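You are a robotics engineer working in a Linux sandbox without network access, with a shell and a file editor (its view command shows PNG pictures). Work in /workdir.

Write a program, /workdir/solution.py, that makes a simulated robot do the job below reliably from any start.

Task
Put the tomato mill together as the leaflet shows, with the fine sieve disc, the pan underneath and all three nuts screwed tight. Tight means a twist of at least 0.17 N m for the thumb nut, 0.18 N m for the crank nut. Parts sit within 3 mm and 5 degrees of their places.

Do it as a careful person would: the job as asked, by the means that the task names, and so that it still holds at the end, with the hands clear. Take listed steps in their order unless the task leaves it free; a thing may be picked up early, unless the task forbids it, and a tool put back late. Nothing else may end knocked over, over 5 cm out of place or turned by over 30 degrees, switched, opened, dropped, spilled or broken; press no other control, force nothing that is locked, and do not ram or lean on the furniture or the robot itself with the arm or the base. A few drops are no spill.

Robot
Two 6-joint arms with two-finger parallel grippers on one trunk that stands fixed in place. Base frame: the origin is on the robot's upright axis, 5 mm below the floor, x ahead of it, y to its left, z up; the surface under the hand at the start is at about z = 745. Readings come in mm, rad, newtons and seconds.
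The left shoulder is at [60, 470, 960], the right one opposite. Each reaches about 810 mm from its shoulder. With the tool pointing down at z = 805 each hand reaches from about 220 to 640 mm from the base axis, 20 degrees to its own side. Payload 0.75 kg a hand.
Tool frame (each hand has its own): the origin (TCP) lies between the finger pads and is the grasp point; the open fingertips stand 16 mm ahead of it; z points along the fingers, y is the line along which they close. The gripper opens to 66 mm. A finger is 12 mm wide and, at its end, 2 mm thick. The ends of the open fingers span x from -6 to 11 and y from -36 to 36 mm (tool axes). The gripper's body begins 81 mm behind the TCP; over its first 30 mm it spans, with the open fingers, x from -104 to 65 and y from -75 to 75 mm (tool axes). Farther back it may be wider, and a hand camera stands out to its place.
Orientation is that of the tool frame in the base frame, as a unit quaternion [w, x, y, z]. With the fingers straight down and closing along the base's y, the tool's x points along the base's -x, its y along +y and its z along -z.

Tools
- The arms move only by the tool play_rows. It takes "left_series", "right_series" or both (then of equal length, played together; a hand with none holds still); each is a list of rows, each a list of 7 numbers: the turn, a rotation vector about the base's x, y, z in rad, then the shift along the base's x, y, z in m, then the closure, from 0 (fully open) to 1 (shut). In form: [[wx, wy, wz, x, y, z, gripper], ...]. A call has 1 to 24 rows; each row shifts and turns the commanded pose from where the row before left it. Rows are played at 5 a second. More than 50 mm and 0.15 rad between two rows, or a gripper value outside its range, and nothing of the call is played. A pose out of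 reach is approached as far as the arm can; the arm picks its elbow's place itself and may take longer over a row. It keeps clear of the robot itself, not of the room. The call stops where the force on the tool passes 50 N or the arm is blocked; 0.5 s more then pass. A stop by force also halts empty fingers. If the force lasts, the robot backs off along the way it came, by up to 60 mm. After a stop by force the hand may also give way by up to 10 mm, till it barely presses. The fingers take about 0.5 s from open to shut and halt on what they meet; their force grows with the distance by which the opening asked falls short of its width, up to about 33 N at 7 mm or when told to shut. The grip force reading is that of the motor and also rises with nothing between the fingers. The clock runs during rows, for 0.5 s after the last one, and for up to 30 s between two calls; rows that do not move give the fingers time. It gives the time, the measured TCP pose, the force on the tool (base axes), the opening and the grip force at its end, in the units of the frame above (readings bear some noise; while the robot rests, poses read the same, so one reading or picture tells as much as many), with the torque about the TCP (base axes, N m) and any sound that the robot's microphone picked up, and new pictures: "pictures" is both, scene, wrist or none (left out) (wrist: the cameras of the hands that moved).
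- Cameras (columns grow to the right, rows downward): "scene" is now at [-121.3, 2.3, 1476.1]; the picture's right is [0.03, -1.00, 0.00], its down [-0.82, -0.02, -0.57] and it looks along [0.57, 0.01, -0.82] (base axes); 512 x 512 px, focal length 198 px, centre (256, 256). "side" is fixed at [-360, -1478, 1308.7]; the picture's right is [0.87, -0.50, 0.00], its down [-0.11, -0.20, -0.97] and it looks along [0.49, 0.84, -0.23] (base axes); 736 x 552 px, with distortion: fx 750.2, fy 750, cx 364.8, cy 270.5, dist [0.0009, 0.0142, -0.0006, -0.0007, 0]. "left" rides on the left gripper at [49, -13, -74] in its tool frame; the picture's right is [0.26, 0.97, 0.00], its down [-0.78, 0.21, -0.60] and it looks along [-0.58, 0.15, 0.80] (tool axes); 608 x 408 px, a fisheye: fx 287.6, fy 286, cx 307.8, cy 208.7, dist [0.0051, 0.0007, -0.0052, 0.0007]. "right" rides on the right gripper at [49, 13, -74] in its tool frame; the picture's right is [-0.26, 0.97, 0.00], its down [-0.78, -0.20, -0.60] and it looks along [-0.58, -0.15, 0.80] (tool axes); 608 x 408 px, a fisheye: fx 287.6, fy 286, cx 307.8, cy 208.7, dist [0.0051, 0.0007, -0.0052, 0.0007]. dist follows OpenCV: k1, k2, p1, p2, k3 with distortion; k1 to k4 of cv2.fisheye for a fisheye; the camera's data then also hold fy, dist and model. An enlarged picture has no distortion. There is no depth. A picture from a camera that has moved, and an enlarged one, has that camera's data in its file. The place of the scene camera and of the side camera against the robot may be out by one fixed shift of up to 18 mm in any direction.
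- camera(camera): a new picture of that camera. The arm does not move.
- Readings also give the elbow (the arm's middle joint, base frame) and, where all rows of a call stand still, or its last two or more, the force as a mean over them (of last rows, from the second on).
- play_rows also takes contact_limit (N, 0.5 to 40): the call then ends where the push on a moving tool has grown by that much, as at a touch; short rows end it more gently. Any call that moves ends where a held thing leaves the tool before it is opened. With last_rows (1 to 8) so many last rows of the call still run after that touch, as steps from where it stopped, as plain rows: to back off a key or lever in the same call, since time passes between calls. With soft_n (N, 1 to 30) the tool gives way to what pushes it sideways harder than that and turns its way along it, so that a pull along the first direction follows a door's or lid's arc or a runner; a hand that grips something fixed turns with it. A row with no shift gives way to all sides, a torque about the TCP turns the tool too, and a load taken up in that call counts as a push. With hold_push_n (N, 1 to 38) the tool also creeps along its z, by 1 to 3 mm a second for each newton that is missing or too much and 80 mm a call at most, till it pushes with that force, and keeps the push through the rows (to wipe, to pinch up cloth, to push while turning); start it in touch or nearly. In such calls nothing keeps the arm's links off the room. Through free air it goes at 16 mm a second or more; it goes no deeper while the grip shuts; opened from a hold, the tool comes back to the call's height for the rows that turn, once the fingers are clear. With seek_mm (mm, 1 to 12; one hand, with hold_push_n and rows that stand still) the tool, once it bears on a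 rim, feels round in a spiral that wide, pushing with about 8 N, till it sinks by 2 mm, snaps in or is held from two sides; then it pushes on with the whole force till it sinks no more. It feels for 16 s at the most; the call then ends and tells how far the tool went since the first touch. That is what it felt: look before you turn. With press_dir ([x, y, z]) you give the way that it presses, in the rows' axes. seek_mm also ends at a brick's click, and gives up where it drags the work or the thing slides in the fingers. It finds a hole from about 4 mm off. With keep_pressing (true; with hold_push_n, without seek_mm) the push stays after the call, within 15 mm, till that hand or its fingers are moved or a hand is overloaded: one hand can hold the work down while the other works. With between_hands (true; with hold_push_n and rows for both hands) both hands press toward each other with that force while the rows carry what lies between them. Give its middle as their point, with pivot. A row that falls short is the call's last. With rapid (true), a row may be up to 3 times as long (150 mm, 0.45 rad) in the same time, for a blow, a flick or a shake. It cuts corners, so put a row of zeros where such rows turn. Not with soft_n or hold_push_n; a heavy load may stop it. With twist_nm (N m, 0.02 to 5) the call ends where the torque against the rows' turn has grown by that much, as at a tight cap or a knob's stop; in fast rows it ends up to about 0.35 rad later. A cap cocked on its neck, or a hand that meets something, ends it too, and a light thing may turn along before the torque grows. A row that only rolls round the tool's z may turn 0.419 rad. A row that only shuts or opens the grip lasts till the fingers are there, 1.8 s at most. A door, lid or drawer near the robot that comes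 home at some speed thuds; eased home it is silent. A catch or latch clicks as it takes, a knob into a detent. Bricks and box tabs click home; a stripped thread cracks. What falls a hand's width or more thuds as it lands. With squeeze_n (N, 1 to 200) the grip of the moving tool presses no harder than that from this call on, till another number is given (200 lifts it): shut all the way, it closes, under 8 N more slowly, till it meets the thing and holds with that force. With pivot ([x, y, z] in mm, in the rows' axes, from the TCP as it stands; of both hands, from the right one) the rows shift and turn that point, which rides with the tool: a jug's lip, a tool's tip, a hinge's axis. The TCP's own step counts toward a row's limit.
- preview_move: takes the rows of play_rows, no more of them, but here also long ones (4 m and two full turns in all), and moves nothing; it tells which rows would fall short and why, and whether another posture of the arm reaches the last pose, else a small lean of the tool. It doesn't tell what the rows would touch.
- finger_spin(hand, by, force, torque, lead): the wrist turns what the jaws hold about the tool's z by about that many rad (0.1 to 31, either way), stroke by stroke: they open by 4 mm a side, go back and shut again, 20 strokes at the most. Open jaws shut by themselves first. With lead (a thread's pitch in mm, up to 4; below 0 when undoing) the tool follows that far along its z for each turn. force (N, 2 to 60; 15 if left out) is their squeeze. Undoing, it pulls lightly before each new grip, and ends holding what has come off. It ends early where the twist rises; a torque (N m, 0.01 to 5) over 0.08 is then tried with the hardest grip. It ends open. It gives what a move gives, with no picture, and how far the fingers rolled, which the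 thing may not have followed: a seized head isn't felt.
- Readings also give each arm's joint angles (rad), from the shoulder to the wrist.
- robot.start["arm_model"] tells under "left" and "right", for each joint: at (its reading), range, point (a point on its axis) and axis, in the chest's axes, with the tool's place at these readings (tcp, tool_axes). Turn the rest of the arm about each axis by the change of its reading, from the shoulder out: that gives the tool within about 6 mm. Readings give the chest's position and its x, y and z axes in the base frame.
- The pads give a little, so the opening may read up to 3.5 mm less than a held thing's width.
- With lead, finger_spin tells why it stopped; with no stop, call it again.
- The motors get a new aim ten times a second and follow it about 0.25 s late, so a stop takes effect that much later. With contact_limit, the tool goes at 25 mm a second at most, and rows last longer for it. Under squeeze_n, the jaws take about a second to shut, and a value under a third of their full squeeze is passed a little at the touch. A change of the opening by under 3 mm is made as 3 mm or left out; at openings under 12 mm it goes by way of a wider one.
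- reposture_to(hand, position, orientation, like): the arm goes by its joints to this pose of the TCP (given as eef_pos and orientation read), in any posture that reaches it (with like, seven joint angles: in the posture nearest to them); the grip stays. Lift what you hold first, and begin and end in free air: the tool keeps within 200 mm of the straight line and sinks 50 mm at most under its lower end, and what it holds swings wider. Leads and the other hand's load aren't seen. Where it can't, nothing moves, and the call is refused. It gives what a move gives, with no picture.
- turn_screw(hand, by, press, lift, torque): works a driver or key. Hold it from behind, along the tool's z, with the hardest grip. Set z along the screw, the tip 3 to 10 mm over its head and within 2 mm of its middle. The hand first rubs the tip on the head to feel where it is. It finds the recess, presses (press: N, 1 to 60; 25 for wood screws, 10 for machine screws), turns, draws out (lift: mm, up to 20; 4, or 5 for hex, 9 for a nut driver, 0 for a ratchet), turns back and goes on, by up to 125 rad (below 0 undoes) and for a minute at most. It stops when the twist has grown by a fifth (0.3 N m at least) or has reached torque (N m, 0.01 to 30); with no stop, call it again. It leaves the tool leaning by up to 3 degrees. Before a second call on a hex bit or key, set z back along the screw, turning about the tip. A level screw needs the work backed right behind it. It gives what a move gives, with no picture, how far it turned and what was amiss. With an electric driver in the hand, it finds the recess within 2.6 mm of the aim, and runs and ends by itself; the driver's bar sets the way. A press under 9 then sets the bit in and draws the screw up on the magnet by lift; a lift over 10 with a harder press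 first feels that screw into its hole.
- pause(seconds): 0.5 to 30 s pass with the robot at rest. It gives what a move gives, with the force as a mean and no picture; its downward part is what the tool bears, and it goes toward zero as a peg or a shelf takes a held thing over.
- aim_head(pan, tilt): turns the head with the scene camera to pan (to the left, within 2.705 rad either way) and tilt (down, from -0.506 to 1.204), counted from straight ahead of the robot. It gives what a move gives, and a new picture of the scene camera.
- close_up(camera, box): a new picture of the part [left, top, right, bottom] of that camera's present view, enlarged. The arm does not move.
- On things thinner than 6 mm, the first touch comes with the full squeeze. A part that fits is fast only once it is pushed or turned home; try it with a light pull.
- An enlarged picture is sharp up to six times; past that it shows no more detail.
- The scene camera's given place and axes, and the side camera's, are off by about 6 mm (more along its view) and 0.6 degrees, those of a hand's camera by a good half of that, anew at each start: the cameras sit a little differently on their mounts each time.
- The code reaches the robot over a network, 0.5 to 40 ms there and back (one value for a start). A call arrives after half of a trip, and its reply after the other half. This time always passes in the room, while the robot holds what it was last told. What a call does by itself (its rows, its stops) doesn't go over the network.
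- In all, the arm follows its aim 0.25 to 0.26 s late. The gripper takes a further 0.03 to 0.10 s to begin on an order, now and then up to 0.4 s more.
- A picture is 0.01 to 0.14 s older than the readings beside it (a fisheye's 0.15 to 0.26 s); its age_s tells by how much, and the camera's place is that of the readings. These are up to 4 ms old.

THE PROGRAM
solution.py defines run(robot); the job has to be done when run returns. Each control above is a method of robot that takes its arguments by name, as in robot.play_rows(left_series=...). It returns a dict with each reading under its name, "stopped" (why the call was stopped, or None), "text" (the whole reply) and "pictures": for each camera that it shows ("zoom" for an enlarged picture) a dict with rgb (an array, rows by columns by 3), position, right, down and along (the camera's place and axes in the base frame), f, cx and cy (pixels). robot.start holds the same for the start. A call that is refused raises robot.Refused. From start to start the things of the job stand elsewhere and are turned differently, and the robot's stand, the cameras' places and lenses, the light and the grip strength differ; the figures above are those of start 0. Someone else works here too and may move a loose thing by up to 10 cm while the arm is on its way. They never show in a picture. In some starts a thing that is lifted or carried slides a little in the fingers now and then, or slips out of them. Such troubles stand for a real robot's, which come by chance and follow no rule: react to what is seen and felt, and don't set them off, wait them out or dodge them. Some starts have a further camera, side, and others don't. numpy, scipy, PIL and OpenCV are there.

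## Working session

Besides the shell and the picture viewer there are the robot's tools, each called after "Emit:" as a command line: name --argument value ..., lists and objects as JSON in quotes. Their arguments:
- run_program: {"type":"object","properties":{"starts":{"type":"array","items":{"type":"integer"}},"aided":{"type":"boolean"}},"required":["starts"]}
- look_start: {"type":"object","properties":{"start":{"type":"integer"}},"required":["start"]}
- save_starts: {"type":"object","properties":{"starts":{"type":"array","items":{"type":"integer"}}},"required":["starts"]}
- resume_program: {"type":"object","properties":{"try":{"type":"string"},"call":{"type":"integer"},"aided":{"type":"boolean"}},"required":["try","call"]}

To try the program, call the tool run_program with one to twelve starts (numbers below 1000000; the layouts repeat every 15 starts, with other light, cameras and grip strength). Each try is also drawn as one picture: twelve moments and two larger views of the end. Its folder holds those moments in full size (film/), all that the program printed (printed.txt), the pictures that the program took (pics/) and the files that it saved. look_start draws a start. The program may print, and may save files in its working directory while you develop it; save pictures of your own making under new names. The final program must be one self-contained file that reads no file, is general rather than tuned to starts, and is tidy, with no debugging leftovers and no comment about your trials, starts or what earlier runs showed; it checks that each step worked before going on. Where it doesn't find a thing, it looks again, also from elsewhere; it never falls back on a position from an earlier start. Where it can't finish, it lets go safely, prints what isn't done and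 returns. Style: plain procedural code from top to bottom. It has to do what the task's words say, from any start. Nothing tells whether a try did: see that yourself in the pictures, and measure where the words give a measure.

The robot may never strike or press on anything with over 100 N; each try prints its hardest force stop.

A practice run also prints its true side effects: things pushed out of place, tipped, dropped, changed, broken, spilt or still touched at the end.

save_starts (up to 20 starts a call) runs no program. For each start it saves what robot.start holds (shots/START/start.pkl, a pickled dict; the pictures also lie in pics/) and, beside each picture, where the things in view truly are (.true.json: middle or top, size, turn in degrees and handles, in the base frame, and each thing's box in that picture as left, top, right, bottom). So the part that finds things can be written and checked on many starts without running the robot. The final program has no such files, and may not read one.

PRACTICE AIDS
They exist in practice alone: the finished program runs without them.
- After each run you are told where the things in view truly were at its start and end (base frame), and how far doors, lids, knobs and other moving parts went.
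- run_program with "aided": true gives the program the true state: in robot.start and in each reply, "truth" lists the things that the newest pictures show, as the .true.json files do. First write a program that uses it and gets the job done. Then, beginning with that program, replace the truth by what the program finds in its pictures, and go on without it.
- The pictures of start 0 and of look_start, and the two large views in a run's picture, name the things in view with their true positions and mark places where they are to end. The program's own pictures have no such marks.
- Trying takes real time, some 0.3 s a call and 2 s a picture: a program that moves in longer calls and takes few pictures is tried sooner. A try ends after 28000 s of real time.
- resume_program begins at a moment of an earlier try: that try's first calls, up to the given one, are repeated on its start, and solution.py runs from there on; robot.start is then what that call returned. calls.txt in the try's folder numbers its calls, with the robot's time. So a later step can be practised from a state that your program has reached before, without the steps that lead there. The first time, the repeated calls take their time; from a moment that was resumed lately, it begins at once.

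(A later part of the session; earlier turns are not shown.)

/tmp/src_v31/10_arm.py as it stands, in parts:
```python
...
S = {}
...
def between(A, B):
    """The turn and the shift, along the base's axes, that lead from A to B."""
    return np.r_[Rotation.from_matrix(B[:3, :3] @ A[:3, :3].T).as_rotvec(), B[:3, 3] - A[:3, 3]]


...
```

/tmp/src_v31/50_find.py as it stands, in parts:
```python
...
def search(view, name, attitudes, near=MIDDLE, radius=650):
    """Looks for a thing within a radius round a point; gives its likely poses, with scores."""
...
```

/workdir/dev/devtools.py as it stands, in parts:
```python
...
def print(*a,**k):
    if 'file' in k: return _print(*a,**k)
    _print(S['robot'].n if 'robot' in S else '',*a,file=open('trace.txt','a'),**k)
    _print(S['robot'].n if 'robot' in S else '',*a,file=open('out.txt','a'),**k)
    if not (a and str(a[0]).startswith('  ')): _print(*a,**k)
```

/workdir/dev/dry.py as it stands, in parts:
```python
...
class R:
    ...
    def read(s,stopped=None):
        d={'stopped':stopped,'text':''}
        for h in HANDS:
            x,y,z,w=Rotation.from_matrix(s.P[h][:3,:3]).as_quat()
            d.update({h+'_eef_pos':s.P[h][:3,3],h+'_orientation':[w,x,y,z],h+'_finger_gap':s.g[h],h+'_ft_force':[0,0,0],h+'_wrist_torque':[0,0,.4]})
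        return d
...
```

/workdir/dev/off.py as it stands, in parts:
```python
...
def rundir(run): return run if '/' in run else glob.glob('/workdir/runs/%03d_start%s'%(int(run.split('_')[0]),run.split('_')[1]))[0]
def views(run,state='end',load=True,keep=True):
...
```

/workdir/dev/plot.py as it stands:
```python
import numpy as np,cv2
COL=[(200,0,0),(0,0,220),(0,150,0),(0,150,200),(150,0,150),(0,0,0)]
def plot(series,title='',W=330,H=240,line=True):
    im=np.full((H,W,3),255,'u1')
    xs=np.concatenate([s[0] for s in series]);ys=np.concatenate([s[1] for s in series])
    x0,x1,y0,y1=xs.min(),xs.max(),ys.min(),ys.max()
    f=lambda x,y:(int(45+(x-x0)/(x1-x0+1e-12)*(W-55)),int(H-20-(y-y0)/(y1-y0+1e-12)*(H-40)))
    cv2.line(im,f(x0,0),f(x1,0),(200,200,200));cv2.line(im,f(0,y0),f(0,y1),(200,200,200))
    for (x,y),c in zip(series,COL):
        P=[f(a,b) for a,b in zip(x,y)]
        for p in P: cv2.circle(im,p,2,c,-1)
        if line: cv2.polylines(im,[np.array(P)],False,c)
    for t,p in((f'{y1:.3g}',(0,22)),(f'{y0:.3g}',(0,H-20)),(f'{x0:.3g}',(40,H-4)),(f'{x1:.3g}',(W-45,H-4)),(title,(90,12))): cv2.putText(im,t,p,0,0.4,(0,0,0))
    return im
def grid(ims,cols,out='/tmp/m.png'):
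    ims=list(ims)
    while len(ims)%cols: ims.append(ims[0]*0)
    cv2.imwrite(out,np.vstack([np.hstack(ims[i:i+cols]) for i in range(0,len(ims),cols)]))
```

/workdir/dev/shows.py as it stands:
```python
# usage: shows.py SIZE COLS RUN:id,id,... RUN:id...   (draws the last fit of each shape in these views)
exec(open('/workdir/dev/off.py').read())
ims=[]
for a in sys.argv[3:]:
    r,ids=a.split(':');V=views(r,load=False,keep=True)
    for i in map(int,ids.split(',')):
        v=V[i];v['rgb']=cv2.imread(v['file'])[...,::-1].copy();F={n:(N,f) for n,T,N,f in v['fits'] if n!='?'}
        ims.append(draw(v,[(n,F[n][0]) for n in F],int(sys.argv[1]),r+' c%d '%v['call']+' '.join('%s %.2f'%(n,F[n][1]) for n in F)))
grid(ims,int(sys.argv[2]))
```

```bash
cd /workdir; grep -n "" runs/031_start0/out.txt | tail -42 | cut -c1-230
```

```text
145:665   FITTED thumb nut [-0.8 -87.7 153.7 yaw -0.0 tilt 0.3 0.5] [ 0.5 -0.8 -0.9]
146:671   see frame [172] 0.81 [287.0 -43.5 744.5 yaw -91.6 tilt -0.1 -0.2]
147:678   see thumb nut [173] 0.78 [448.7 -221.5 756.1 yaw 0.1 tilt -0.0 0.0]
148:680   see thumb nut [174] 0.74 [448.5 -223.0 748.5 yaw 0.1 tilt -0.0 0.0]
149:680   see thumb nut [173, 174] 0.52 [450.0 -223.1 746.9 yaw 0.1 tilt -0.0 0.0]
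150:689   at grip thumb nut 0 [0.56 0.66 1.6  0.01 0.89 0.01] [1.3 1.4 4.6]
151:698   SLID thumb nut 0.22 0.49 [6.6 3.6 8.2 yaw 0.0 tilt -2.9 -1.6]
152:698   held thumb nut [175, 176] 0.49 0.49 [7.3 3.9 8.3 yaw 0.0 tilt -2.2 -1.3] 22.1
153:700   see frame [177, 178] 0.82 [287.5 -43.8 745.1 yaw -91.6 tilt -0.1 0.0]
154:702   see tip [179, 180] 0.71 [-0.0 87.2 164.5 yaw 0.0 tilt 0.0 -0.0]
155:705   held thumb nut [181, 182] 0.35 0.36 [0.0 -0.5 -0.1 yaw 0.0 tilt 0.3 -0.7] 22.1
156:705 Trying again, as the thumb nut does not sit in the fingers as it should.
157:718   search frame [(0.32, [291, -44], 0), (0.17, [447, -370], 0), (0.16, [545, -44], 0)]
158:719   see frame [189] 0.65 [287.1 -43.7 745.2 yaw -91.5 tilt -0.0 0.0]
159:724   see frame [190] 0.82 [287.7 -43.5 745.1 yaw -91.5 tilt -0.1 0.1]
160:730   held thumb nut [191, 192] 0.49 0.45 [-0.3 -0.1 -1.4 yaw 0.0 tilt 0.8 0.7] 22.1
161:732   see frame [193, 194] 0.88 [287.0 -43.7 745.3 yaw -91.5 tilt -0.0 -0.0]
162:734   see tip [195, 196] 0.84 [0.0 87.2 164.4 yaw 0.0 tilt -0.0 0.0]
163:737   held thumb nut [197, 198] 0.5 0.38 [-0.4 -0.3 0.3 yaw -0.0 tilt 0.3 0.1] 22.1
164:747   rub at 2.8
165:750   lowered 2.8 [-0.1  0.1] 6
166:757   pressed [-60.1 2.1 153.2 yaw 179.6 tilt 56.6 -0.0] [-10.6, 17.8, 23.3]
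167:763   see thumb nut [199, 200] 0.4 [3.9 76.7 162.5 yaw 91.5 tilt -0.0 0.0]
168:763 Trying again, as the thumb nut is not where it was expected.
169:780   search frame [(0.46, [288, -46], 0), (0.18, [445, -370], 0), (0.17, [539, -41], 0)]
170:781   see frame [207] 0.67 [288.2 -46.8 745.2 yaw -92.0 tilt -0.0 0.0]
171:786   see frame [208] 0.81 [288.3 -47.0 745.3 yaw -91.9 tilt -0.0 0.0]
172:793   see frame [209, 210] 0.89 [288.2 -46.7 745.3 yaw -92.0 tilt -0.0 -0.0]
173:795   nut on 0.34 [1.6 86.3 151.1 yaw 0.0 tilt -0.0 0.0]
174:806   search thumb nut [(0.79, [352, -174], 0), (0.45, [279, -54], 0), (0.44, [615, -195], 0)]
175:815   inspect thumb nut [219, 220] 0.72 0.0 [362.2 -177.9 740.0 yaw 6.2 tilt -0.4 0.9] 1
176:815 Trying again, as the thumb nut cannot be taken as it lies.
177:830   search frame [(0.46, [288, -46], 0), (0.18, [444, -370], 0), (0.16, [539, -41], 0)]
178:831   see frame [227] 0.67 [288.2 -46.8 745.2 yaw -92.0 tilt -0.0 0.0]
179:836   see frame [228] 0.82 [288.2 -46.6 745.2 yaw -92.0 tilt -0.0 -0.0]
180:843   see frame [229, 230] 0.89 [288.2 -46.7 745.2 yaw -92.0 tilt -0.0 0.0]
181:845   nut on 0.35 [3.5 85.3 160.9 yaw 0.0 tilt 0.0 0.0]
182:856   search thumb nut [(0.79, [352, -174], 0), (0.45, [615, -195], 0), (0.44, [279, -54], 0)]
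183:865   inspect thumb nut [239, 240] 0.85 0.0 [362.2 -177.7 740.2 yaw -2.0 tilt 0.2 0.9] 1
184:865 Trying again, as the thumb nut cannot be taken as it lies.
185:865 Giving up, as a step failed again and again. Not done: second thumb nut, crank, knob to the front, crank nut.
186:874 real 3350 cpu 175
```

```bash
cd /workdir && tail -48 runs/031_start3/out.txt | cut -c1-200; echo; tail -42 runs/031_start4/out.txt | cut -c1-200
```

```text
865   left 2.9 23.1 66.0
873   see thumb nut [225, 226] 0.95 [5.9 89.0 156.3 yaw 85.9 tilt 0.0 0.1]
876   see thumb nut [227, 228] 0.91 [5.0 89.8 156.9 yaw 85.9 tilt 0.0 0.1]
877   left 2.3 23.1 66.0
885   see thumb nut [229, 230] 0.92 [6.2 89.2 155.6 yaw 85.9 tilt 0.0 0.1]
888   see thumb nut [231, 232] 0.9 [5.7 90.1 155.9 yaw 85.9 tilt 0.0 0.1]
891   left 1.4 23.1 66.0
900   see thumb nut [233, 234] 0.97 [7.6 89.5 154.4 yaw 85.9 tilt 0.0 0.1]
903   see thumb nut [235, 236] 0.93 [6.7 90.2 155.0 yaw 85.9 tilt 0.0 0.1]
908   left 0.4 23.1 66.0
917   see thumb nut [237, 238] 0.95 [7.3 89.4 154.2 yaw 85.9 tilt 0.0 0.1]
920   see thumb nut [239, 240] 0.96 [6.7 90.2 154.6 yaw 85.9 tilt 0.0 0.1]
926   left 0.1 22.8 66.0
946   TIGHTEN [0.06, 0.17, 0.17, 0.16, 0.16, 0.18, 0.18, 0.23, 0.23, 0.21, 0.24, 0.23, 0.21, 0.25, 0.28, 0.27, 0.27, 0.3, 0.3] 0.211 22.1
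946 TIGHT [0.28, 0.3, 0.3] 0.21
956   see frame [241, 242] 0.68 [289.0 -37.3 735.3 yaw -87.0 tilt -0.1 0.1]
958   see thumb nut [243, 244] 0.9 [-0.0 88.3 154.7 yaw 0.0 tilt 0.0 -0.0]
958   FITTED thumb nut [-0.0 88.3 154.7 yaw 0.0 tilt 0.0 -0.0] [-0.3 -0.  -0.4]
964   see frame [245] 0.81 [288.6 -37.0 734.8 yaw -87.2 tilt -0.1 0.1]
971   see crank [246] 0.49 [573.0 -271.5 746.3 yaw 1.5 tilt 0.0 -0.0]
973   see crank [247] 0.64 [573.8 -272.6 743.5 yaw 1.4 tilt 0.0 0.0]
973   see crank [246, 247] 0.52 [573.8 -272.3 742.7 yaw 0.7 tilt 0.0 -0.0]
976   at grip crank 0 [ 0.37  0.93  1.09 -0.01  1.11 -0.  ] [ 0.  -0.6 -0.1]
985   held crank [248, 249] 0.29 0.33 [0.1 -0.2 0.6 yaw 2.7 tilt -1.3 2.3] 18.7
985 Trying again, as the crank does not sit in the fingers as it should.
998   search frame [(0.25, [294, -36], 0), (0.09, [469, -386], 0), (0.05, [422, -355], 0)]
999   see frame [256] 0.67 [288.1 -36.5 735.3 yaw -87.3 tilt -0.0 -0.0]
1004   see frame [257] 0.82 [288.8 -37.3 735.4 yaw -86.9 tilt -0.1 0.0]
1009   held crank [258, 259] 0.38 0.46 [-0.4 -0.1 1.9 yaw 1.9 tilt -0.5 -2.1] 18.7
1009 Trying again, as the crank does not sit in the fingers as it should.
1022   search frame [(0.25, [294, -37], 0), (0.1, [469, -386], 0), (0.05, [424, -354], 0)]
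1023   see frame [266] 0.67 [288.1 -36.5 735.3 yaw -87.3 tilt -0.0 -0.0]
1028   see frame [267] 0.81 [288.2 -36.7 735.1 yaw -87.2 tilt 0.0 -0.1]
1033   SLID crank 0.3 0.43 [3.1 1.1 1.3 yaw -0.3 tilt 0.0 -0.1]
1033   held crank [268, 269] 0.43 0.43 [2.4 1.1 2.7 yaw 1.8 tilt -0.9 -0.5] 18.7
1035   see frame [270, 271] 0.77 [288.1 -37.3 735.2 yaw -87.2 tilt -0.0 -0.0]
1037   see rotor [272, 273] 0.49 [0.3 0.0 79.8 yaw 118.2 tilt -0.3 0.3]
1040   held crank [274, 275] 0.34 0.36 [-0.3 -0.0 0.2 yaw -0.3 tilt -0.1 -0.9] 18.7
1040 Trying again, as the crank does not sit in the fingers as it should.
1056   rub at 2.7
1057   lowered 2.6 [-0.5  0.2] 4
1075   search frame [(0.25, [294, -37], 0), (0.09, [445, -356], 0), (0.05, [442, -322], 0)]
1076   see frame [282] 0.67 [288.1 -36.5 735.3 yaw -87.3 tilt -0.0 -0.0]
1081   see frame [283] 0.81 [288.2 -36.6 735.7 yaw -87.3 tilt -0.0 0.0]
1086   see crank [284] 0.17 [0.8 1.6 159.0 yaw 116.7 tilt 0.3 -1.5]
1086 Trying again, as the crank is not where it was expected.
1086 Giving up, as a step failed again and again. Not done: crank, knob to the front, crank nut.
1095 real 4051 cpu 146

918   see crank [212] 0.65 [615.1 -230.4 750.0 yaw -0.6 tilt 0.0 -0.0]
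920   see crank [213] 0.68 [615.4 -231.0 749.1 yaw -0.9 tilt 0.0 0.0]
920   see crank [212, 213] 0.67 [615.2 -230.8 749.3 yaw -0.8 tilt 0.0 0.0]
922   at grip crank 10 [ 0.41  1.01  0.92 -0.03  1.04  0.06] [-0.2  0.1 -1.3]
932   held crank [214, 215] 0.71 0.73 [-0.2 0.2 -0.3 yaw -0.1 tilt -0.2 -2.6] 18.3
934   see frame [216, 217] 0.78 [288.8 -45.6 740.0 yaw -91.2 tilt -0.1 0.0]
936   see rotor [218, 219] 0.67 [-0.2 0.5 79.4 yaw 122.9 tilt -0.9 0.6]
939   held crank [220, 221] 0.47 0.52 [-0.3 0.5 0.4 yaw 1.6 tilt 0.2 -2.3] 18.3
960   lowered 0.2 [ 0.7 -0.2] 2
966   see frame [222, 223] 0.81 [288.7 -45.5 740.1 yaw -91.2 tilt -0.1 0.0]
968   see crank [224, 225] 0.63 [0.5 -0.7 158.6 yaw 121.3 tilt -3.3 -3.3]
968   FITTED crank [0.5 -0.7 158.6 yaw 121.3 tilt -3.3 -3.3] [ 2.1  1.9 -0.3]
968 Trying again, as the crank does not sit in its place.
982   search frame [(0.32, [303, -45], 0), (0.18, [468, -321], 0), (0.18, [284, 68], 0)]
983   see frame [232] 0.4 [293.2 -45.9 739.2 yaw -91.5 tilt 0.0 -0.0]
983 Trying again, as the frame is not where it was expected.
989   search frame [(0.32, [303, -45], 0), (0.19, [468, -321], 0), (0.18, [284, 68], 0)]
990   see frame [239] 0.41 [293.2 -45.9 739.2 yaw -91.5 tilt 0.0 -0.0]
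995   see frame [240] 0.76 [288.9 -45.7 740.0 yaw -91.1 tilt -0.1 0.0]
1000   see crank [241] 0.74 [-0.5 -5.0 159.1 yaw 121.4 tilt -0.2 -5.5]
1002   see crank [242] 0.87 [-0.1 -5.1 159.5 yaw 121.5 tilt -2.5 -4.5]
1002   see crank [241, 242] 0.71 [-0.5 -4.6 158.8 yaw 121.4 tilt -0.9 -6.2]
1005   at grip crank 0 [ 1.13  0.46  1.42 -0.13  1.23  0.28] [ 0.3 -0.  -0.7]
1014   held crank [243, 244] 0.68 0.68 [0.4 0.6 -0.0 yaw 2.3 tilt 0.1 -0.9] 18.5
1016   see frame [245, 246] 0.66 [293.2 -46.0 739.2 yaw -91.5 tilt 0.0 -0.0]
1018   see rotor [247, 248] 0.46 [0.5 -1.3 79.6 yaw 121.5 tilt -1.8 1.7]
1021   held crank [249, 250] 0.47 0.52 [-0.0 0.3 0.1 yaw 0.6 tilt 0.4 -1.4] 18.5
1031   rub at 21.3
1037   caught 21.1 [-0.8 -0.4] 7
1040   held crank [251, 252] 0.55 0.56 [0.3 0.1 -0.3 yaw -0.2 tilt 0.9 0.6] 18.5
1046   rub at 21.1
1052   held crank [253, 254] 0.5 0.53 [-0.4 0.1 0.4 yaw 0.5 tilt 0.6 0.5] 18.6
1062   lowered 0.4 [ 2.2 -1.7] 2
1068   see frame [255, 256] 0.65 [293.2 -46.1 739.2 yaw -91.5 tilt 0.0 -0.0]
1070   see crank [257, 258] 0.44 [-2.3 -3.0 158.5 yaw 122.0 tilt 1.5 0.7]
1070   FITTED crank [-2.3 -3.0 158.5 yaw 122.0 tilt 1.5 0.7] [ 4.  -0.5 -0. ]
1070 Trying again, as the crank does not sit in its place.
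1084   search frame [(0.31, [303, -45], 0), (0.19, [468, -320], 0), (0.18, [285, -196], 0)]
1085   see frame [265] 0.31 [303.8 -45.9 739.2 yaw -91.2 tilt -0.0 -0.0]
1085 Trying again, as the frame is not where it was expected.
1085 Giving up, as a step failed again and again. Not done: crank, knob to the front, crank nut.
1085 real 4174 cpu 125
```

```bash
cd /workdir && python3 dev/shows.py 400 4 31_0:173,174,175,176 31_3:246,247,248,249 31_4:220,221,224,225
```

```text
(no output)
```

View /tmp/m.png

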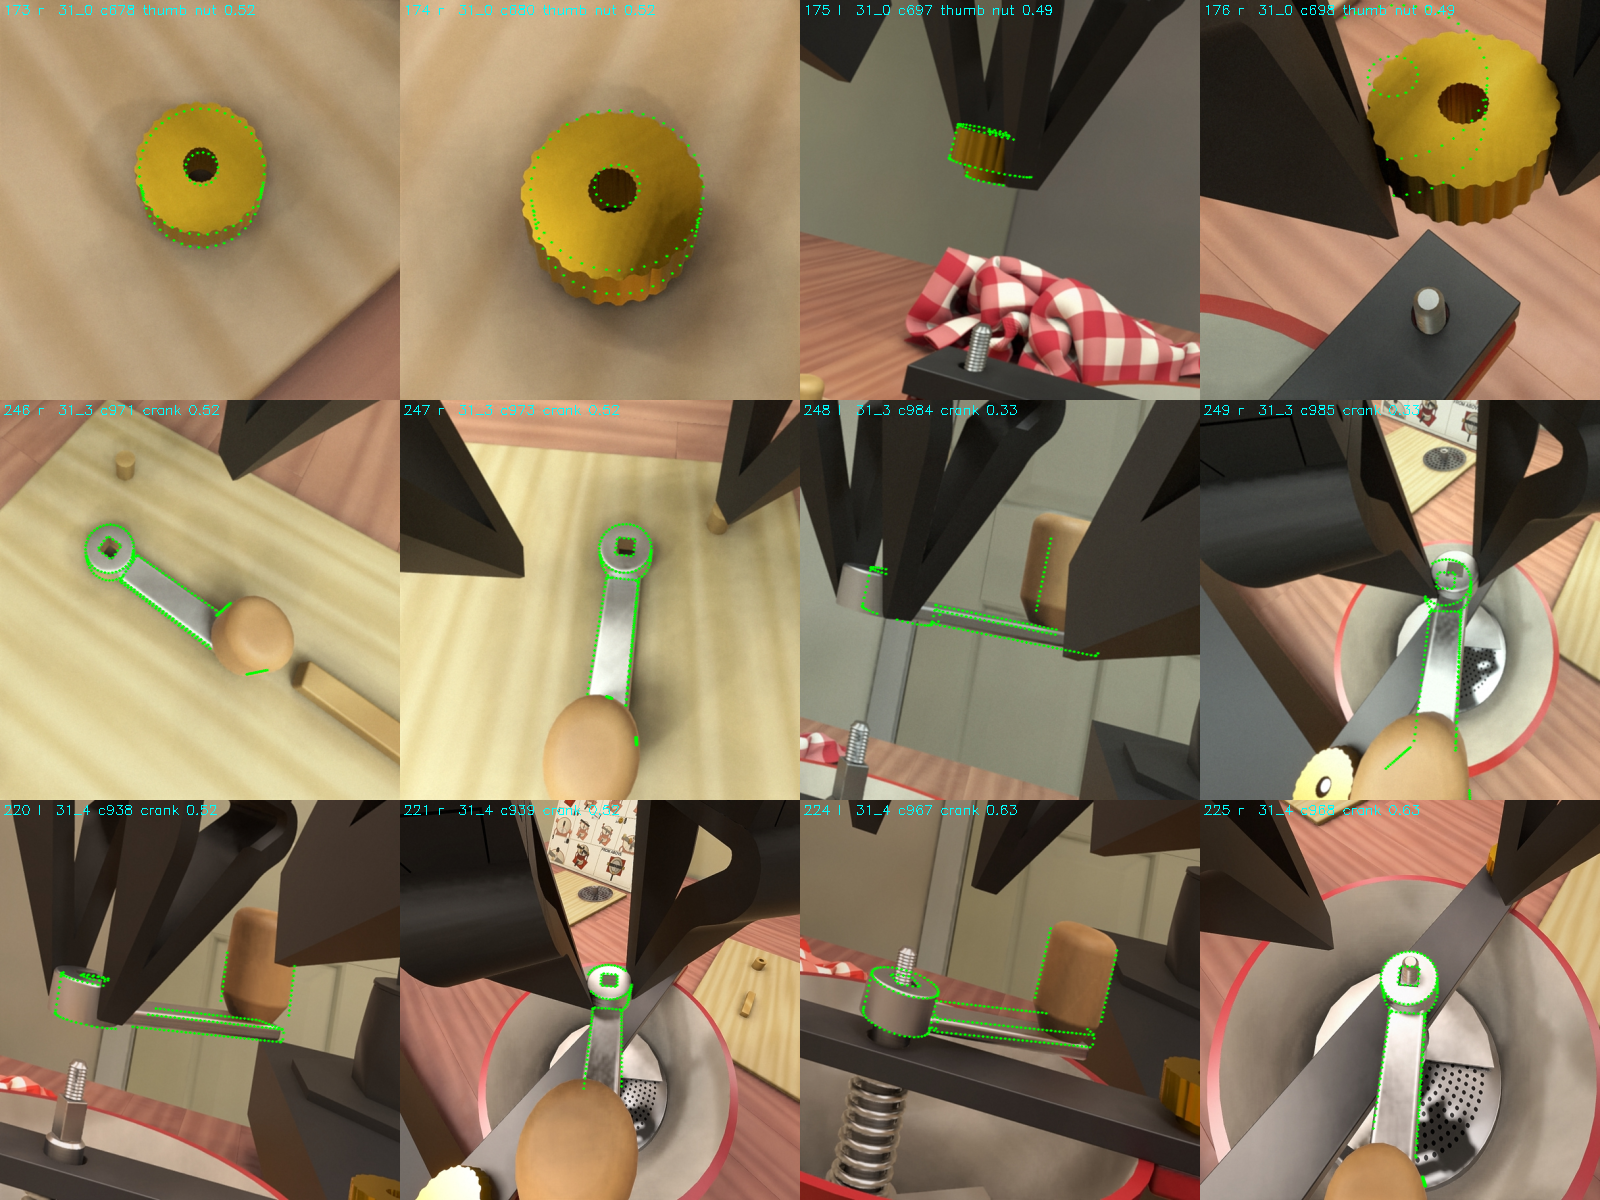

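```bash
cd /workdir && cat > /tmp/a.py <<'E'
exec(open('/workdir/dev/off.py').read())
import re
for r in sys.argv[1:]:
    V=views(r,load=False)
    L=open(rundir(r)+'/out.txt').read().split('\n')
    print(r,'table %.1f scale %.3f'%(S['table'],S['scale']),'askew',between(np.eye(4),S['askew']['right']))
    for i,l in enumerate(L):
        if 'at grip' in l and 'pan' not in l:
            name=re.search('at grip ([a-z ]+) \d',l).group(1)
            out=[]
            for k in L[i-3:i]:
                m=re.search(r'\] ([\d.]+) \[([-\d. ]+) yaw',k)
                if m: out.append('%s %s'%(m.group(1),m.group(2)))
            h=next((k for k in L[i:i+4] if ' held ' in k),'')
            m=re.search(r'\] ([\d. ]+) \[([-\d. ]+) yaw',h)
            print('   %-9s'%name,' | '.join(out),'  at',l.split('] [')[-1],' held',m.groups() if m else '')
E
python3 /tmp/a.py 31_0 31_1 31_2 31_3 31_4 31_7 31_11 31_12 31_13
```

```text
31_0 table 745.1 scale 0.998 askew [ 0.    0.    0.   -0.08 -3.42  9.64]
   disc      0.8 476.4 216.1 756.3 | 0.87 476.9 215.9 756.3 | 0.77 476.5 216.1 756.9   at  0.6  0.4 -0.1]  held ('0.85 0.86', '1.3 0.8 -0.3')
   rotor     0.8 615.2 -200.5 759.0 | 0.89 615.6 -200.8 757.3 | 0.81 615.7 -200.7 757.3   at  0.2 -0.1 -0.1]  held ('0.68 0.69', '1.1 -0.3 0.6')
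   spring    0.74 618.3 -335.5 756.1 | 0.91 619.9 -336.0 752.3 | 0.73 619.5 -336.0 751.6   at 0.6 0.1 0.8]  held ('0.75 0.75', '-0.2 0.2 2.6')
   bar       0.94 509.1 -236.2 764.6 | 0.98 509.5 -236.8 763.6 | 0.92 509.4 -236.8 763.4   at -0.3 -0.4 -0.7]  held ('0.8 0.87', '-0.4 -0.1 -0.1')
   thumb nut 0.79 458.9 -156.2 756.1 | 0.9 459.7 -156.8 754.1 | 0.88 459.8 -156.6 753.5   at -0.2 -0.9 -1.5]  held ('0.69 0.73', '0.7 -0.8 0.2')
   thumb nut 0.78 448.7 -221.5 756.1 | 0.74 448.5 -223.0 748.5 | 0.52 450.0 -223.1 746.9   at 1.3 1.4 4.6]  held ('0.49 0.49', '7.3 3.9 8.3')
31_1 table 746.4 scale 1.011 askew [ 0.01 -0.   -0.    0.66  0.28 -1.4 ]
   disc      0.91 487.0 279.1 757.3 | 0.83 487.1 278.7 756.3 | 0.87 487.1 278.8 756.3   at -0.4  0.1 -0.5]  held ('0.85 0.84', '1.1 -0.8 -0.1')
   rotor     0.79 621.5 -137.8 760.5 | 0.84 622.1 -138.2 760.7 | 0.72 622.1 -138.1 760.6   at  0.7 -0.1 -0.1]  held ('0.57 0.62', '-3.3 -2.8 0.5')
   spring    0.84 630.6 -276.5 757.5 | 0.87 630.2 -276.4 758.4 | 0.84 630.6 -276.4 757.5   at  0.3 -0.4 -0.1]  held ('0.78 0.66', '0.1 0.2 0.2')
   bar       0.95 513.8 -183.2 766.2 | 0.99 514.5 -182.9 766.2 | 0.9 514.2 -183.1 766.1   at  0.1 -0.6 -0.6]  held ('0.94 0.93', '0.0 0.3 -0.1')
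   thumb nut 0.74 451.6 -172.3 757.5 | 0.83 452.2 -172.8 755.5 | 0.88 452.3 -172.7 755.1   at -0.3 -0.8 -1.3]  held ('0.62 0.62', '1.2 0.1 1.2')
   thumb nut 0.75 457.9 -104.4 757.5 | 0.92 458.8 -104.9 755.6 | 0.88 458.8 -104.8 755.2   at -0.2 -0.1 -0.4]  held ('0.83 0.84', '0.1 -0.6 0.4')
   crank     0.59 614.1 -235.5 757.5 | 0.56 615.5 -236.1 755.8 | 0.51 615.2 -235.9 756.6   at  1.  -0.1  0.2]  held ('0.71 0.75', '-0.1 -3.0 0.8')
   crank nut 0.91 444.2 -242.5 757.4 | 0.95 445.1 -243.0 755.5 | 0.9 444.7 -243.0 755.9   at -0.4  0.1 -0.1]  held ('0.85 0.84', '0.1 -0.5 0.4')
31_2 table 734.8 scale 0.995 askew [-0.    0.01  0.01 -0.48 -0.96  7.  ]
   disc      0.87 459.5 370.7 745.4 | 0.88 459.6 370.2 744.7 | 0.85 459.5 370.4 745.1   at -1.  -0.  -0.5]  held ('0.87 0.87', '-0.0 -0.8 0.0')
   rotor     0.71 626.6 -133.9 748.5 | 0.74 628.0 -134.3 747.1 | 0.67 628.2 -134.0 746.5   at  0.6 -0.2  0.4]  held ('0.57 0.56', '0.3 -0.4 1.3')
   spring    0.72 671.4 -261.6 745.8 | 0.78 671.2 -261.6 744.9 | 0.8 671.5 -261.6 744.4   at -0.7 -0.6 -0.7]  held ('0.76 0.71', '0.2 -0.3 -0.2')
   bar       0.82 536.2 -201.7 754.2 | 0.98 536.9 -202.0 753.2 | 0.9 536.8 -202.0 752.9   at -0.4 -0.5 -1.3]  held ('0.91 0.89', '-1.6 -0.0 -0.5')
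   thumb nut 0.74 464.1 -141.9 745.8 | 0.87 464.5 -142.1 743.8 | 0.87 464.6 -142.1 743.6   at  0.1 -0.   0.1]  held ('0.8 0.8', '0.3 0.2 0.5')
   thumb nut 0.7 474.9 -207.1 745.8 | 0.83 475.3 -207.3 744.8 | 0.82 475.3 -207.3 744.3   at  0.2 -0.4 -0.5]  held ('0.77 0.75', '0.5 -0.8 -0.1')
   crank     0.46 645.8 -226.8 745.7 | 0.74 647.0 -226.6 743.8 | 0.63 646.7 -226.8 744.0   at  0.  -0.8 -0.2]  held ('0.67 0.71', '0.5 -0.8 0.7')
   crank nut 0.84 486.3 -277.2 745.7 | 0.93 486.7 -277.9 743.8 | 0.94 486.8 -277.8 743.3   at  0.8 -0.4 -1. ]  held ('0.81 0.85', '0.1 -0.1 1.0')
31_3 table 735.3 scale 1.007 askew [-0.    0.    0.   -3.28  0.18 -0.94]
   disc      0.92 474.7 244.4 746.2 | 0.75 474.4 244.6 744.6 | 0.79 474.5 244.5 745.6   at -0.7  0.1 -1.3]  held ('0.88 0.87', '0.2 -0.3 -0.4')
   rotor     0.78 567.1 -176.3 749.3 | 0.76 567.5 -177.0 746.7 | 0.67 567.6 -176.8 746.6   at  0.7  0.1 -0.7]  held ('0.61 0.6', '-0.1 -0.4 1.2')
   spring    0.74 593.2 -310.6 746.4 | 0.89 593.3 -310.7 743.5 | 0.8 593.7 -310.8 742.3   at  0.4  0.6 -0. ]  held ('0.73 0.73', '-0.9 0.3 1.5')
   bar       0.92 466.8 -230.4 754.9 | 0.97 467.6 -230.7 753.1 | 0.93 467.5 -231.0 753.4   at -0.5 -0.8 -0.7]  held ('0.81 0.88', '-0.7 0.6 -0.4')
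   thumb nut 0.71 403.7 -159.3 746.4 | 0.98 404.6 -160.0 742.5 | 0.95 404.7 -160.0 742.3   at -0.6 -0.6 -0.5]  held ('0.87 0.86', '1.5 0.2 1.2')
   thumb nut 0.79 404.3 -226.1 746.4 | 0.98 405.9 -226.7 742.6 | 0.86 405.6 -226.6 742.5   at  0.8  0.3 -0.2]  held ('0.77 0.8', '0.6 -0.8 1.2')
   crank     0.49 573.0 -271.5 746.3 | 0.64 573.8 -272.6 743.5 | 0.52 573.8 -272.3 742.7   at  0.  -0.6 -0.1]  held ('0.29 0.33', '0.1 -0.2 0.6')
31_4 table 739.2 scale 0.999 askew [-0.    0.    0.    1.5  -2.33 -0.04]
   disc      0.94 538.0 292.0 750.3 | 0.89 538.3 291.9 750.2 | 0.91 538.1 292.0 750.3   at -0.3  0.3  1.2]  held ('0.84 0.84', '0.3 -0.8 0.1')
   rotor     0.83 611.8 -135.9 753.1 | 0.86 612.3 -136.1 752.5 | 0.82 612.1 -136.0 752.7   at -0.5 -0.7 -0.1]  held ('0.69 0.69', '0.6 0.3 0.5')
   spring    0.87 633.5 -268.9 750.2 | 0.89 634.3 -268.7 750.2 | 0.82 633.7 -269.0 749.8   at  0.5  0.8 -0.2]  held ('0.72 0.73', '0.1 0.4 0.4')
   bar       0.87 511.5 -186.4 758.8 | 0.94 511.9 -186.2 758.7 | 0.88 511.7 -186.4 758.6   at -0.3 -0.4 -1. ]  held ('0.82 0.83', '0.9 0.5 -0.1')
   thumb nut 0.8 450.9 -114.3 750.1 | 0.82 450.7 -114.4 750.1 | 0.85 451.0 -114.4 749.4   at  0.1 -0.7 -0.2]  held ('0.79 0.8', '1.2 0.3 -0.5')
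   thumb nut 0.81 450.0 -180.8 750.1 | 0.87 449.9 -180.8 749.2 | 0.88 450.1 -180.9 749.2   at -0.2 -0.7  0.2]  held ('0.81 0.76', '0.8 -0.6 -0.1')
   crank     0.65 615.1 -230.4 750.0 | 0.68 615.4 -231.0 749.1 | 0.67 615.2 -230.8 749.3   at -0.2  0.1 -1.3]  held ('0.71 0.73', '-0.2 0.2 -0.3')
   crank     0.74 -0.5 -5.0 159.1 | 0.87 -0.1 -5.1 159.5 | 0.71 -0.5 -4.6 158.8   at  0.3 -0.  -0.7]  held ('0.68 0.68', '0.4 0.6 -0.0')
31_7 table 738.2 scale 0.994 askew [ 0.    0.    0.   -0.87 -3.87  0.97]
   disc      0.93 414.6 327.8 749.0 | 0.89 414.8 328.0 748.7 | 0.87 414.7 327.8 748.6   at -0.3 -0.2 -0.8]  held ('0.9 0.9', '0.3 0.0 -0.3')
   rotor     0.7 633.8 -33.0 751.8 | 0.77 634.6 -32.6 751.2 | 0.77 634.8 -32.5 750.9   at -0.1 -0.  -1.1]  held ('0.6 0.61', '-0.2 -1.1 0.1')
   spring    0.77 684.8 -157.4 749.1 | 0.76 685.6 -157.2 747.7 | 0.77 686.0 -157.2 747.3   at  0.5 -0.6 -0.9]  held ('0.67 0.7', '-0.3 0.1 -0.0')
   bar       0.89 547.4 -105.3 757.5 | 0.93 547.4 -104.9 757.1 | 0.93 547.4 -105.2 757.3   at  0.5  0.  -1.4]  held ('0.69 0.69', '1.5 0.1 -0.4')
   thumb nut 0.76 471.6 -50.3 749.1 | 0.76 472.1 -50.1 749.1 | 0.84 471.9 -50.2 749.1   at  0.6  0.5 -1.2]  held 
   thumb nut 0.72 486.2 -114.0 749.1 | 0.92 486.3 -114.8 747.3 | 0.88 486.1 -114.6 747.5   at -0.8 -0.3 -1.3]  held ('0.83 0.85', '0.3 -0.8 -1.4')
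   thumb nut 0.9 547.9 -19.5 747.3 | 0.93 547.5 -19.8 748.1 | 0.9 547.7 -19.6 747.8   at -0.2  0.5 -0.5]  held ('0.84 0.84', '3.1 -0.2 -0.2')
   crank     0.63 664.5 -121.3 749.0 | 0.63 667.0 -121.8 746.9 | 0.71 667.1 -121.8 746.5   at -0.1 -0.7  2. ]  held ('0.67 0.67', '0.5 0.2 0.0')
   crank nut 0.88 503.2 -182.7 749.1 | 0.92 503.1 -183.0 748.1 | 0.9 503.2 -183.1 747.6   at  0.2 -0.3 -1.1]  held ('0.77 0.78', '-0.4 -1.8 -0.5')
31_11 table 742.3 scale 1.005 askew [-0.    0.    0.   -4.32 -0.71 -0.04]
   disc      0.91 508.8 193.1 753.4 | 0.88 508.9 193.3 753.3 | 0.9 508.8 193.2 753.4   at -0.5  0.2 -0.9]  held ('0.87 0.86', '-0.2 -0.2 -0.3')
   rotor     0.79 578.4 -215.1 756.3 | 0.87 578.9 -215.4 755.4 | 0.8 578.8 -215.4 755.3   at -0.2 -0.2 -0.7]  held ('0.65 0.65', '0.6 -0.3 -0.1')
   spring    0.75 585.4 -351.9 753.4 | 0.84 586.1 -352.4 749.6 | 0.81 585.8 -352.4 749.3   at  0.3 -0.7 -0.9]  held ('0.63 0.64', '-0.0 -0.1 0.3')
   bar       0.87 472.0 -256.7 762.0 | 0.98 471.9 -256.8 761.0 | 0.92 472.0 -256.9 761.4   at -0.9 -0.2 -0.9]  held ('0.89 0.87', '-1.5 1.4 -1.0')
   thumb nut 0.77 418.1 -178.0 753.4 | 0.96 419.1 -178.2 751.5 | 0.85 418.7 -178.2 751.9   at  0.1  0.3 -0.4]  held ('0.83 0.82', '0.7 0.1 -0.3')
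   thumb nut 0.8 410.2 -244.3 753.4 | 0.88 410.8 -244.6 752.4 | 0.88 410.6 -244.6 752.5   at -0.5 -0.7 -0.8]  held ('0.82 0.68', '0.5 -0.8 -0.7')
   crank     0.59 570.5 -311.1 753.3 | 0.53 571.1 -311.9 752.2 | 0.49 570.7 -311.6 751.9   at  0.3 -0.7  0. ]  held ('0.56 0.58', '1.6 0.1 -0.0')
   crank nut 0.95 405.5 -315.8 753.3 | 0.96 405.8 -316.2 752.4 | 0.97 405.9 -316.1 752.0   at  0.6 -0.1 -0.8]  held ('0.84 0.84', '0.6 -0.9 -0.3')
31_12 table 746.8 scale 1.033 askew [-0.    0.    0.   -0.46  0.47 -1.15]
   disc      0.9 525.1 278.7 758.0 | 0.88 524.9 279.1 757.0 | 0.74 525.0 278.9 757.4   at  0.4  0.5 -1. ]  held ('0.88 0.88', '0.1 0.0 0.2')
   rotor     0.8 615.0 -139.2 761.1 | 0.88 616.0 -139.3 760.3 | 0.77 615.7 -139.3 760.4   at  0.3  0.3 -1.1]  held ('0.72 0.73', '0.5 -0.1 0.1')
   spring    0.79 637.8 -279.9 746.8 | 0.79 635.8 -278.7 754.1 | 0.82 635.8 -278.8 754.0   at  0.2  0.  -0.5]  held ('0.65 0.65', '-0.2 1.0 3.8')
   bar       0.83 509.8 -190.8 766.9 | 0.98 509.7 -191.8 766.0 | 0.9 509.8 -191.4 765.9   at -0.3 -0.4  0.2]  held ('0.95 0.96', '-1.4 -0.3 0.7')
   thumb nut 0.73 445.7 -183.8 758.1 | 0.97 446.3 -184.9 754.3 | 0.95 446.6 -184.7 753.9   at -0.6 -0.2 -0.3]  held ('0.86 0.88', '1.3 0.2 2.7')
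   thumb nut 0.71 448.5 -114.2 758.1 | 0.99 449.5 -115.0 755.3 | 0.9 449.7 -114.7 754.7   at -0.2  0.4 -0.8]  held ('0.73 0.73', '4.5 2.8 2.0')
   crank     0.57 618.7 -235.8 758.2 | 0.77 619.2 -236.3 758.2 | 0.65 619.6 -236.1 757.4   at -2.  -1.5 -2.3]  held ('0.41 0.51', '1.6 -1.9 -0.8')
   crank nut 0.96 450.6 -251.1 758.1 | 0.95 451.2 -251.7 755.3 | 0.95 451.1 -251.6 755.6   at 0.2 0.9 0.7]  held ('0.88 0.88', '-0.4 0.6 0.5')
31_13 table 748.4 scale 1.025 askew [ 0.   -0.   -0.   -0.91  2.03 -1.67]
   disc      0.84 506.6 318.4 759.4 | 0.87 506.2 318.1 757.7 | 0.78 506.4 318.1 758.0   at -0.1  0.1 -1.5]  held ('0.88 0.87', '0.3 0.2 0.2')
   rotor     0.77 606.0 -98.7 762.5 | 0.79 607.5 -98.7 761.7 | 0.64 607.2 -98.7 761.5   at  0.6 -0.8  0.9]  held ('0.6 0.6', '0.7 0.4 0.0')
   spring    0.77 644.7 -234.5 748.4 | 0.77 641.8 -233.2 756.3 | 0.81 642.0 -233.3 755.8   at  0.4  0.3 -0.2]  held ('0.76 0.76', '1.2 -0.0 2.1')
   bar       0.85 508.8 -158.8 768.3 | 0.98 509.5 -158.7 767.4 | 0.89 509.4 -159.0 767.3   at -0.  -0.2 -0.2]  held ('0.91 0.91', '0.2 0.6 -0.6')
   thumb nut 0.72 440.2 -89.4 759.6 | 0.84 440.2 -90.5 757.7 | 0.75 440.2 -90.4 757.6   at  0.8 -0.2 -0.9]  held ('0.77 0.83', '0.0 -1.5 -0.3')
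   thumb nut 0.74 444.7 -158.6 759.6 | 0.78 445.3 -158.7 758.7 | 0.82 445.2 -158.7 758.4   at -0.  -0.4  0.2]  held ('0.77 0.77', '1.2 -0.3 -0.6')
   crank     0.72 618.8 -195.6 756.7 | 0.51 619.2 -195.9 756.9 | 0.54 618.9 -195.6 757.2   at -0.2  0.3 -0.8]  held ('0.77 0.75', '0.2 -0.4 1.2')
   crank nut 0.9 449.9 -231.3 759.6 | 0.94 451.1 -231.9 757.7 | 0.71 451.0 -231.9 757.8   at -0.1 -0.8 -0.7]  held ('0.88 0.89', '1.0 -1.0 0.4')/tmp/a.py:9: SyntaxWarning: invalid escape sequence '\d'
  name=re.search('at grip ([a-z ]+) \d',l).group(1)
```

```bash
cd /workdir && cat runs/031_start6/out.txt | cut -c1-170 | sed -n 10,75p
```

```text
57   search crank [(0.69, [643, -219], 0), (0.46, [647, -61], 0), (0.42, [481, -94], 0)]
57   search crank nut [(0.87, [485, -275], 0), (0.48, [637, -218], 0), (0.4, [546, -288], 0)]
63   see frame [32] 0.78 [572.4 62.8 737.9 yaw 4.9 tilt 0.1 -0.2]
84   search frame [(0.77, [338, 68], 0), (0.22, [348, 234], 0), (0.2, [288, 200], 0)]
85   see frame [39] 0.78 [338.2 68.2 737.9 yaw 15.8 tilt 0.0 -0.1]
90   see frame [40] 0.8 [337.5 68.0 738.2 yaw 15.9 tilt 0.0 -0.2]
106   search frame [(0.78, [319, 65], 0), (0.2, [288, 199], 0), (0.18, [347, -92], 0)]
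107   see frame [47] 0.77 [319.8 65.5 737.8 yaw 14.9 tilt -0.0 -0.0]
113   see frame [48] 0.71 [318.4 65.5 738.2 yaw 15.1 tilt 0.0 -0.1]
120 Trying again, as the right arm stopped: stopped in row 22 (right hand): the held thing left the tool; the commanded pose is now the measured one.
131   search frame [(0.79, [302, -11], 0), (0.24, [324, -12], 0), (0.19, [344, -180], 0)]
132   see frame [55] 0.77 [302.9 -11.5 737.8 yaw 5.9 tilt -0.0 -0.1]
137   see frame [56] 0.76 [301.8 -11.7 738.1 yaw 6.1 tilt -0.0 -0.1]
146   see frame [57] 0.56 [298.9 -38.7 737.8 yaw 2.6 tilt 0.0 -0.0]
149   see frame [58] 0.5 [263.3 2.0 737.8 yaw -69.3 tilt 0.0 -0.0]
150 Trying again, as the right arm stopped: stopped in row 13 (right hand): the arm was blocked; the commanded pose is now the measured one.
161   search frame [(0.6, [264, 2], 0), (0.19, [286, 141], 0), (0.17, [323, -129], 0)]
162   see frame [65] 0.59 [264.3 2.9 737.9 yaw -71.9 tilt 0.0 -0.1]
167   see frame [66] 0.62 [264.0 2.6 738.1 yaw -72.1 tilt 0.0 -0.1]
172   see frame [67] 0.48 [264.2 1.7 737.8 yaw -72.0 tilt 0.0 -0.0]
174   see frame [68] 0.27 [272.4 -2.5 737.8 yaw -73.9 tilt -0.0 -0.0]
185   search frame [(0.61, [268, 1], 0), (0.18, [339, -2], 0), (0.17, [285, 143], 0)]
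186   see frame [75] 0.58 [268.2 1.6 737.9 yaw -76.6 tilt 0.0 -0.0]
191   see frame [76] 0.62 [267.7 1.2 738.1 yaw -76.6 tilt 0.0 -0.1]
200   see frame [77] 0.31 [269.8 -3.0 737.8 yaw -74.5 tilt -0.0 -0.0]
202   see frame [78] 0.35 [267.9 -3.6 737.8 yaw -74.3 tilt 0.0 -0.0]
213   search frame [(0.58, [267, -1], 0), (0.18, [337, -3], 0), (0.18, [285, 141], 0)]
214   see frame [85] 0.56 [267.3 -1.6 737.9 yaw -75.7 tilt 0.0 -0.0]
219   see frame [86] 0.61 [266.8 -1.9 738.1 yaw -75.7 tilt 0.0 -0.1]
224   see frame [87] 0.38 [269.5 -7.4 737.8 yaw -77.2 tilt 0.0 -0.0]
226   see frame [88] 0.27 [273.0 -10.4 737.8 yaw -77.7 tilt 0.0 -0.0]
237   search frame [(0.6, [270, -6], 0), (0.19, [328, -141], 0), (0.17, [285, 135], 0)]
238   see frame [95] 0.59 [270.3 -6.4 737.8 yaw -79.4 tilt 0.0 -0.0]
243   see frame [96] 0.61 [269.8 -6.5 738.1 yaw -79.4 tilt 0.0 -0.1]
249   see frame [97] 0.37 [271.4 -11.0 737.8 yaw -79.2 tilt -0.0 -0.0]
251   see frame [98] 0.3 [271.1 -9.5 737.8 yaw -77.5 tilt 0.0 -0.0]
262   search frame [(0.6, [269, -7], 0), (0.19, [493, -174], 0), (0.19, [328, -142], 0)]
263   see frame [105] 0.59 [269.4 -7.7 737.9 yaw -78.5 tilt 0.0 -0.1]
268   see frame [106] 0.62 [268.6 -8.1 738.1 yaw -78.6 tilt 0.0 -0.1]
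273   see frame [107] 0.43 [269.7 -9.8 737.8 yaw -78.3 tilt -0.0 -0.0]
275   see frame [108] 0.38 [270.0 -12.0 737.8 yaw -78.9 tilt -0.0 -0.0]
286   search frame [(0.61, [269, -8], 0), (0.19, [493, -174], 0), (0.17, [320, 124], 0)]
287   see frame [115] 0.58 [269.1 -8.7 737.9 yaw -78.6 tilt 0.0 -0.0]
287 Trying again, as the mill could not be brought within reach.
293   search frame [(0.61, [269, -8], 0), (0.17, [320, 124], 0), (0.16, [327, -144], 0)]
294   see frame [122] 0.57 [269.1 -8.7 737.9 yaw -78.6 tilt 0.0 -0.0]
299   see frame [123] 0.6 [268.3 -8.9 738.1 yaw -78.7 tilt 0.0 -0.1]
308   see frame [124] 0.52 [269.1 -10.0 737.8 yaw -78.6 tilt 0.0 -0.0]
310   see frame [125] 0.49 [268.9 -9.7 737.8 yaw -78.6 tilt 0.0 -0.0]
321   search frame [(0.61, [269, -8], 0), (0.17, [320, 124], 0), (0.17, [327, -144], 0)]
322   see frame [132] 0.57 [269.0 -8.9 737.8 yaw -78.6 tilt 0.0 -0.0]
327   see frame [133] 0.62 [268.2 -9.4 738.0 yaw -78.7 tilt 0.0 -0.1]
332   see frame [134] 0.43 [269.3 -10.9 737.8 yaw -78.3 tilt -0.0 -0.0]
334   see frame [135] 0.48 [268.9 -10.9 737.8 yaw -78.6 tilt 0.0 -0.0]
345   search frame [(0.6, [268, -9], 0), (0.19, [493, -174], 0), (0.18, [285, 123], 0)]
346   see frame [142] 0.56 [268.7 -9.5 737.8 yaw -78.7 tilt 0.0 -0.0]
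351   see frame [143] 0.6 [268.0 -9.7 738.0 yaw -78.7 tilt 0.0 -0.1]
356   see frame [144] 0.57 [268.2 -9.8 737.8 yaw -78.7 tilt 0.0 -0.0]
358   see frame [145] 0.48 [268.9 -10.8 737.8 yaw -78.6 tilt 0.0 -0.0]
369   search frame [(0.6, [268, -9], 0), (0.19, [493, -174], 0), (0.18, [285, 123], 0)]
370   see frame [152] 0.55 [268.7 -9.4 737.8 yaw -78.9 tilt 0.0 -0.0]
375   see frame [153] 0.6 [268.1 -9.6 738.0 yaw -78.9 tilt 0.0 -0.1]
383   see frame [154] 0.51 [268.4 -10.9 737.8 yaw -78.8 tilt 0.0 -0.0]
385   see frame [155] 0.5 [268.4 -11.1 737.8 yaw -78.7 tilt 0.0 -0.0]
396   search frame [(0.6, [268, -10], 0), (0.19, [493, -174], 0), (0.18, [328, 121], 0)]
397   see frame [162] 0.56 [268.1 -10.3 737.9 yaw -78.4 tilt 0.0 -0.0]
```

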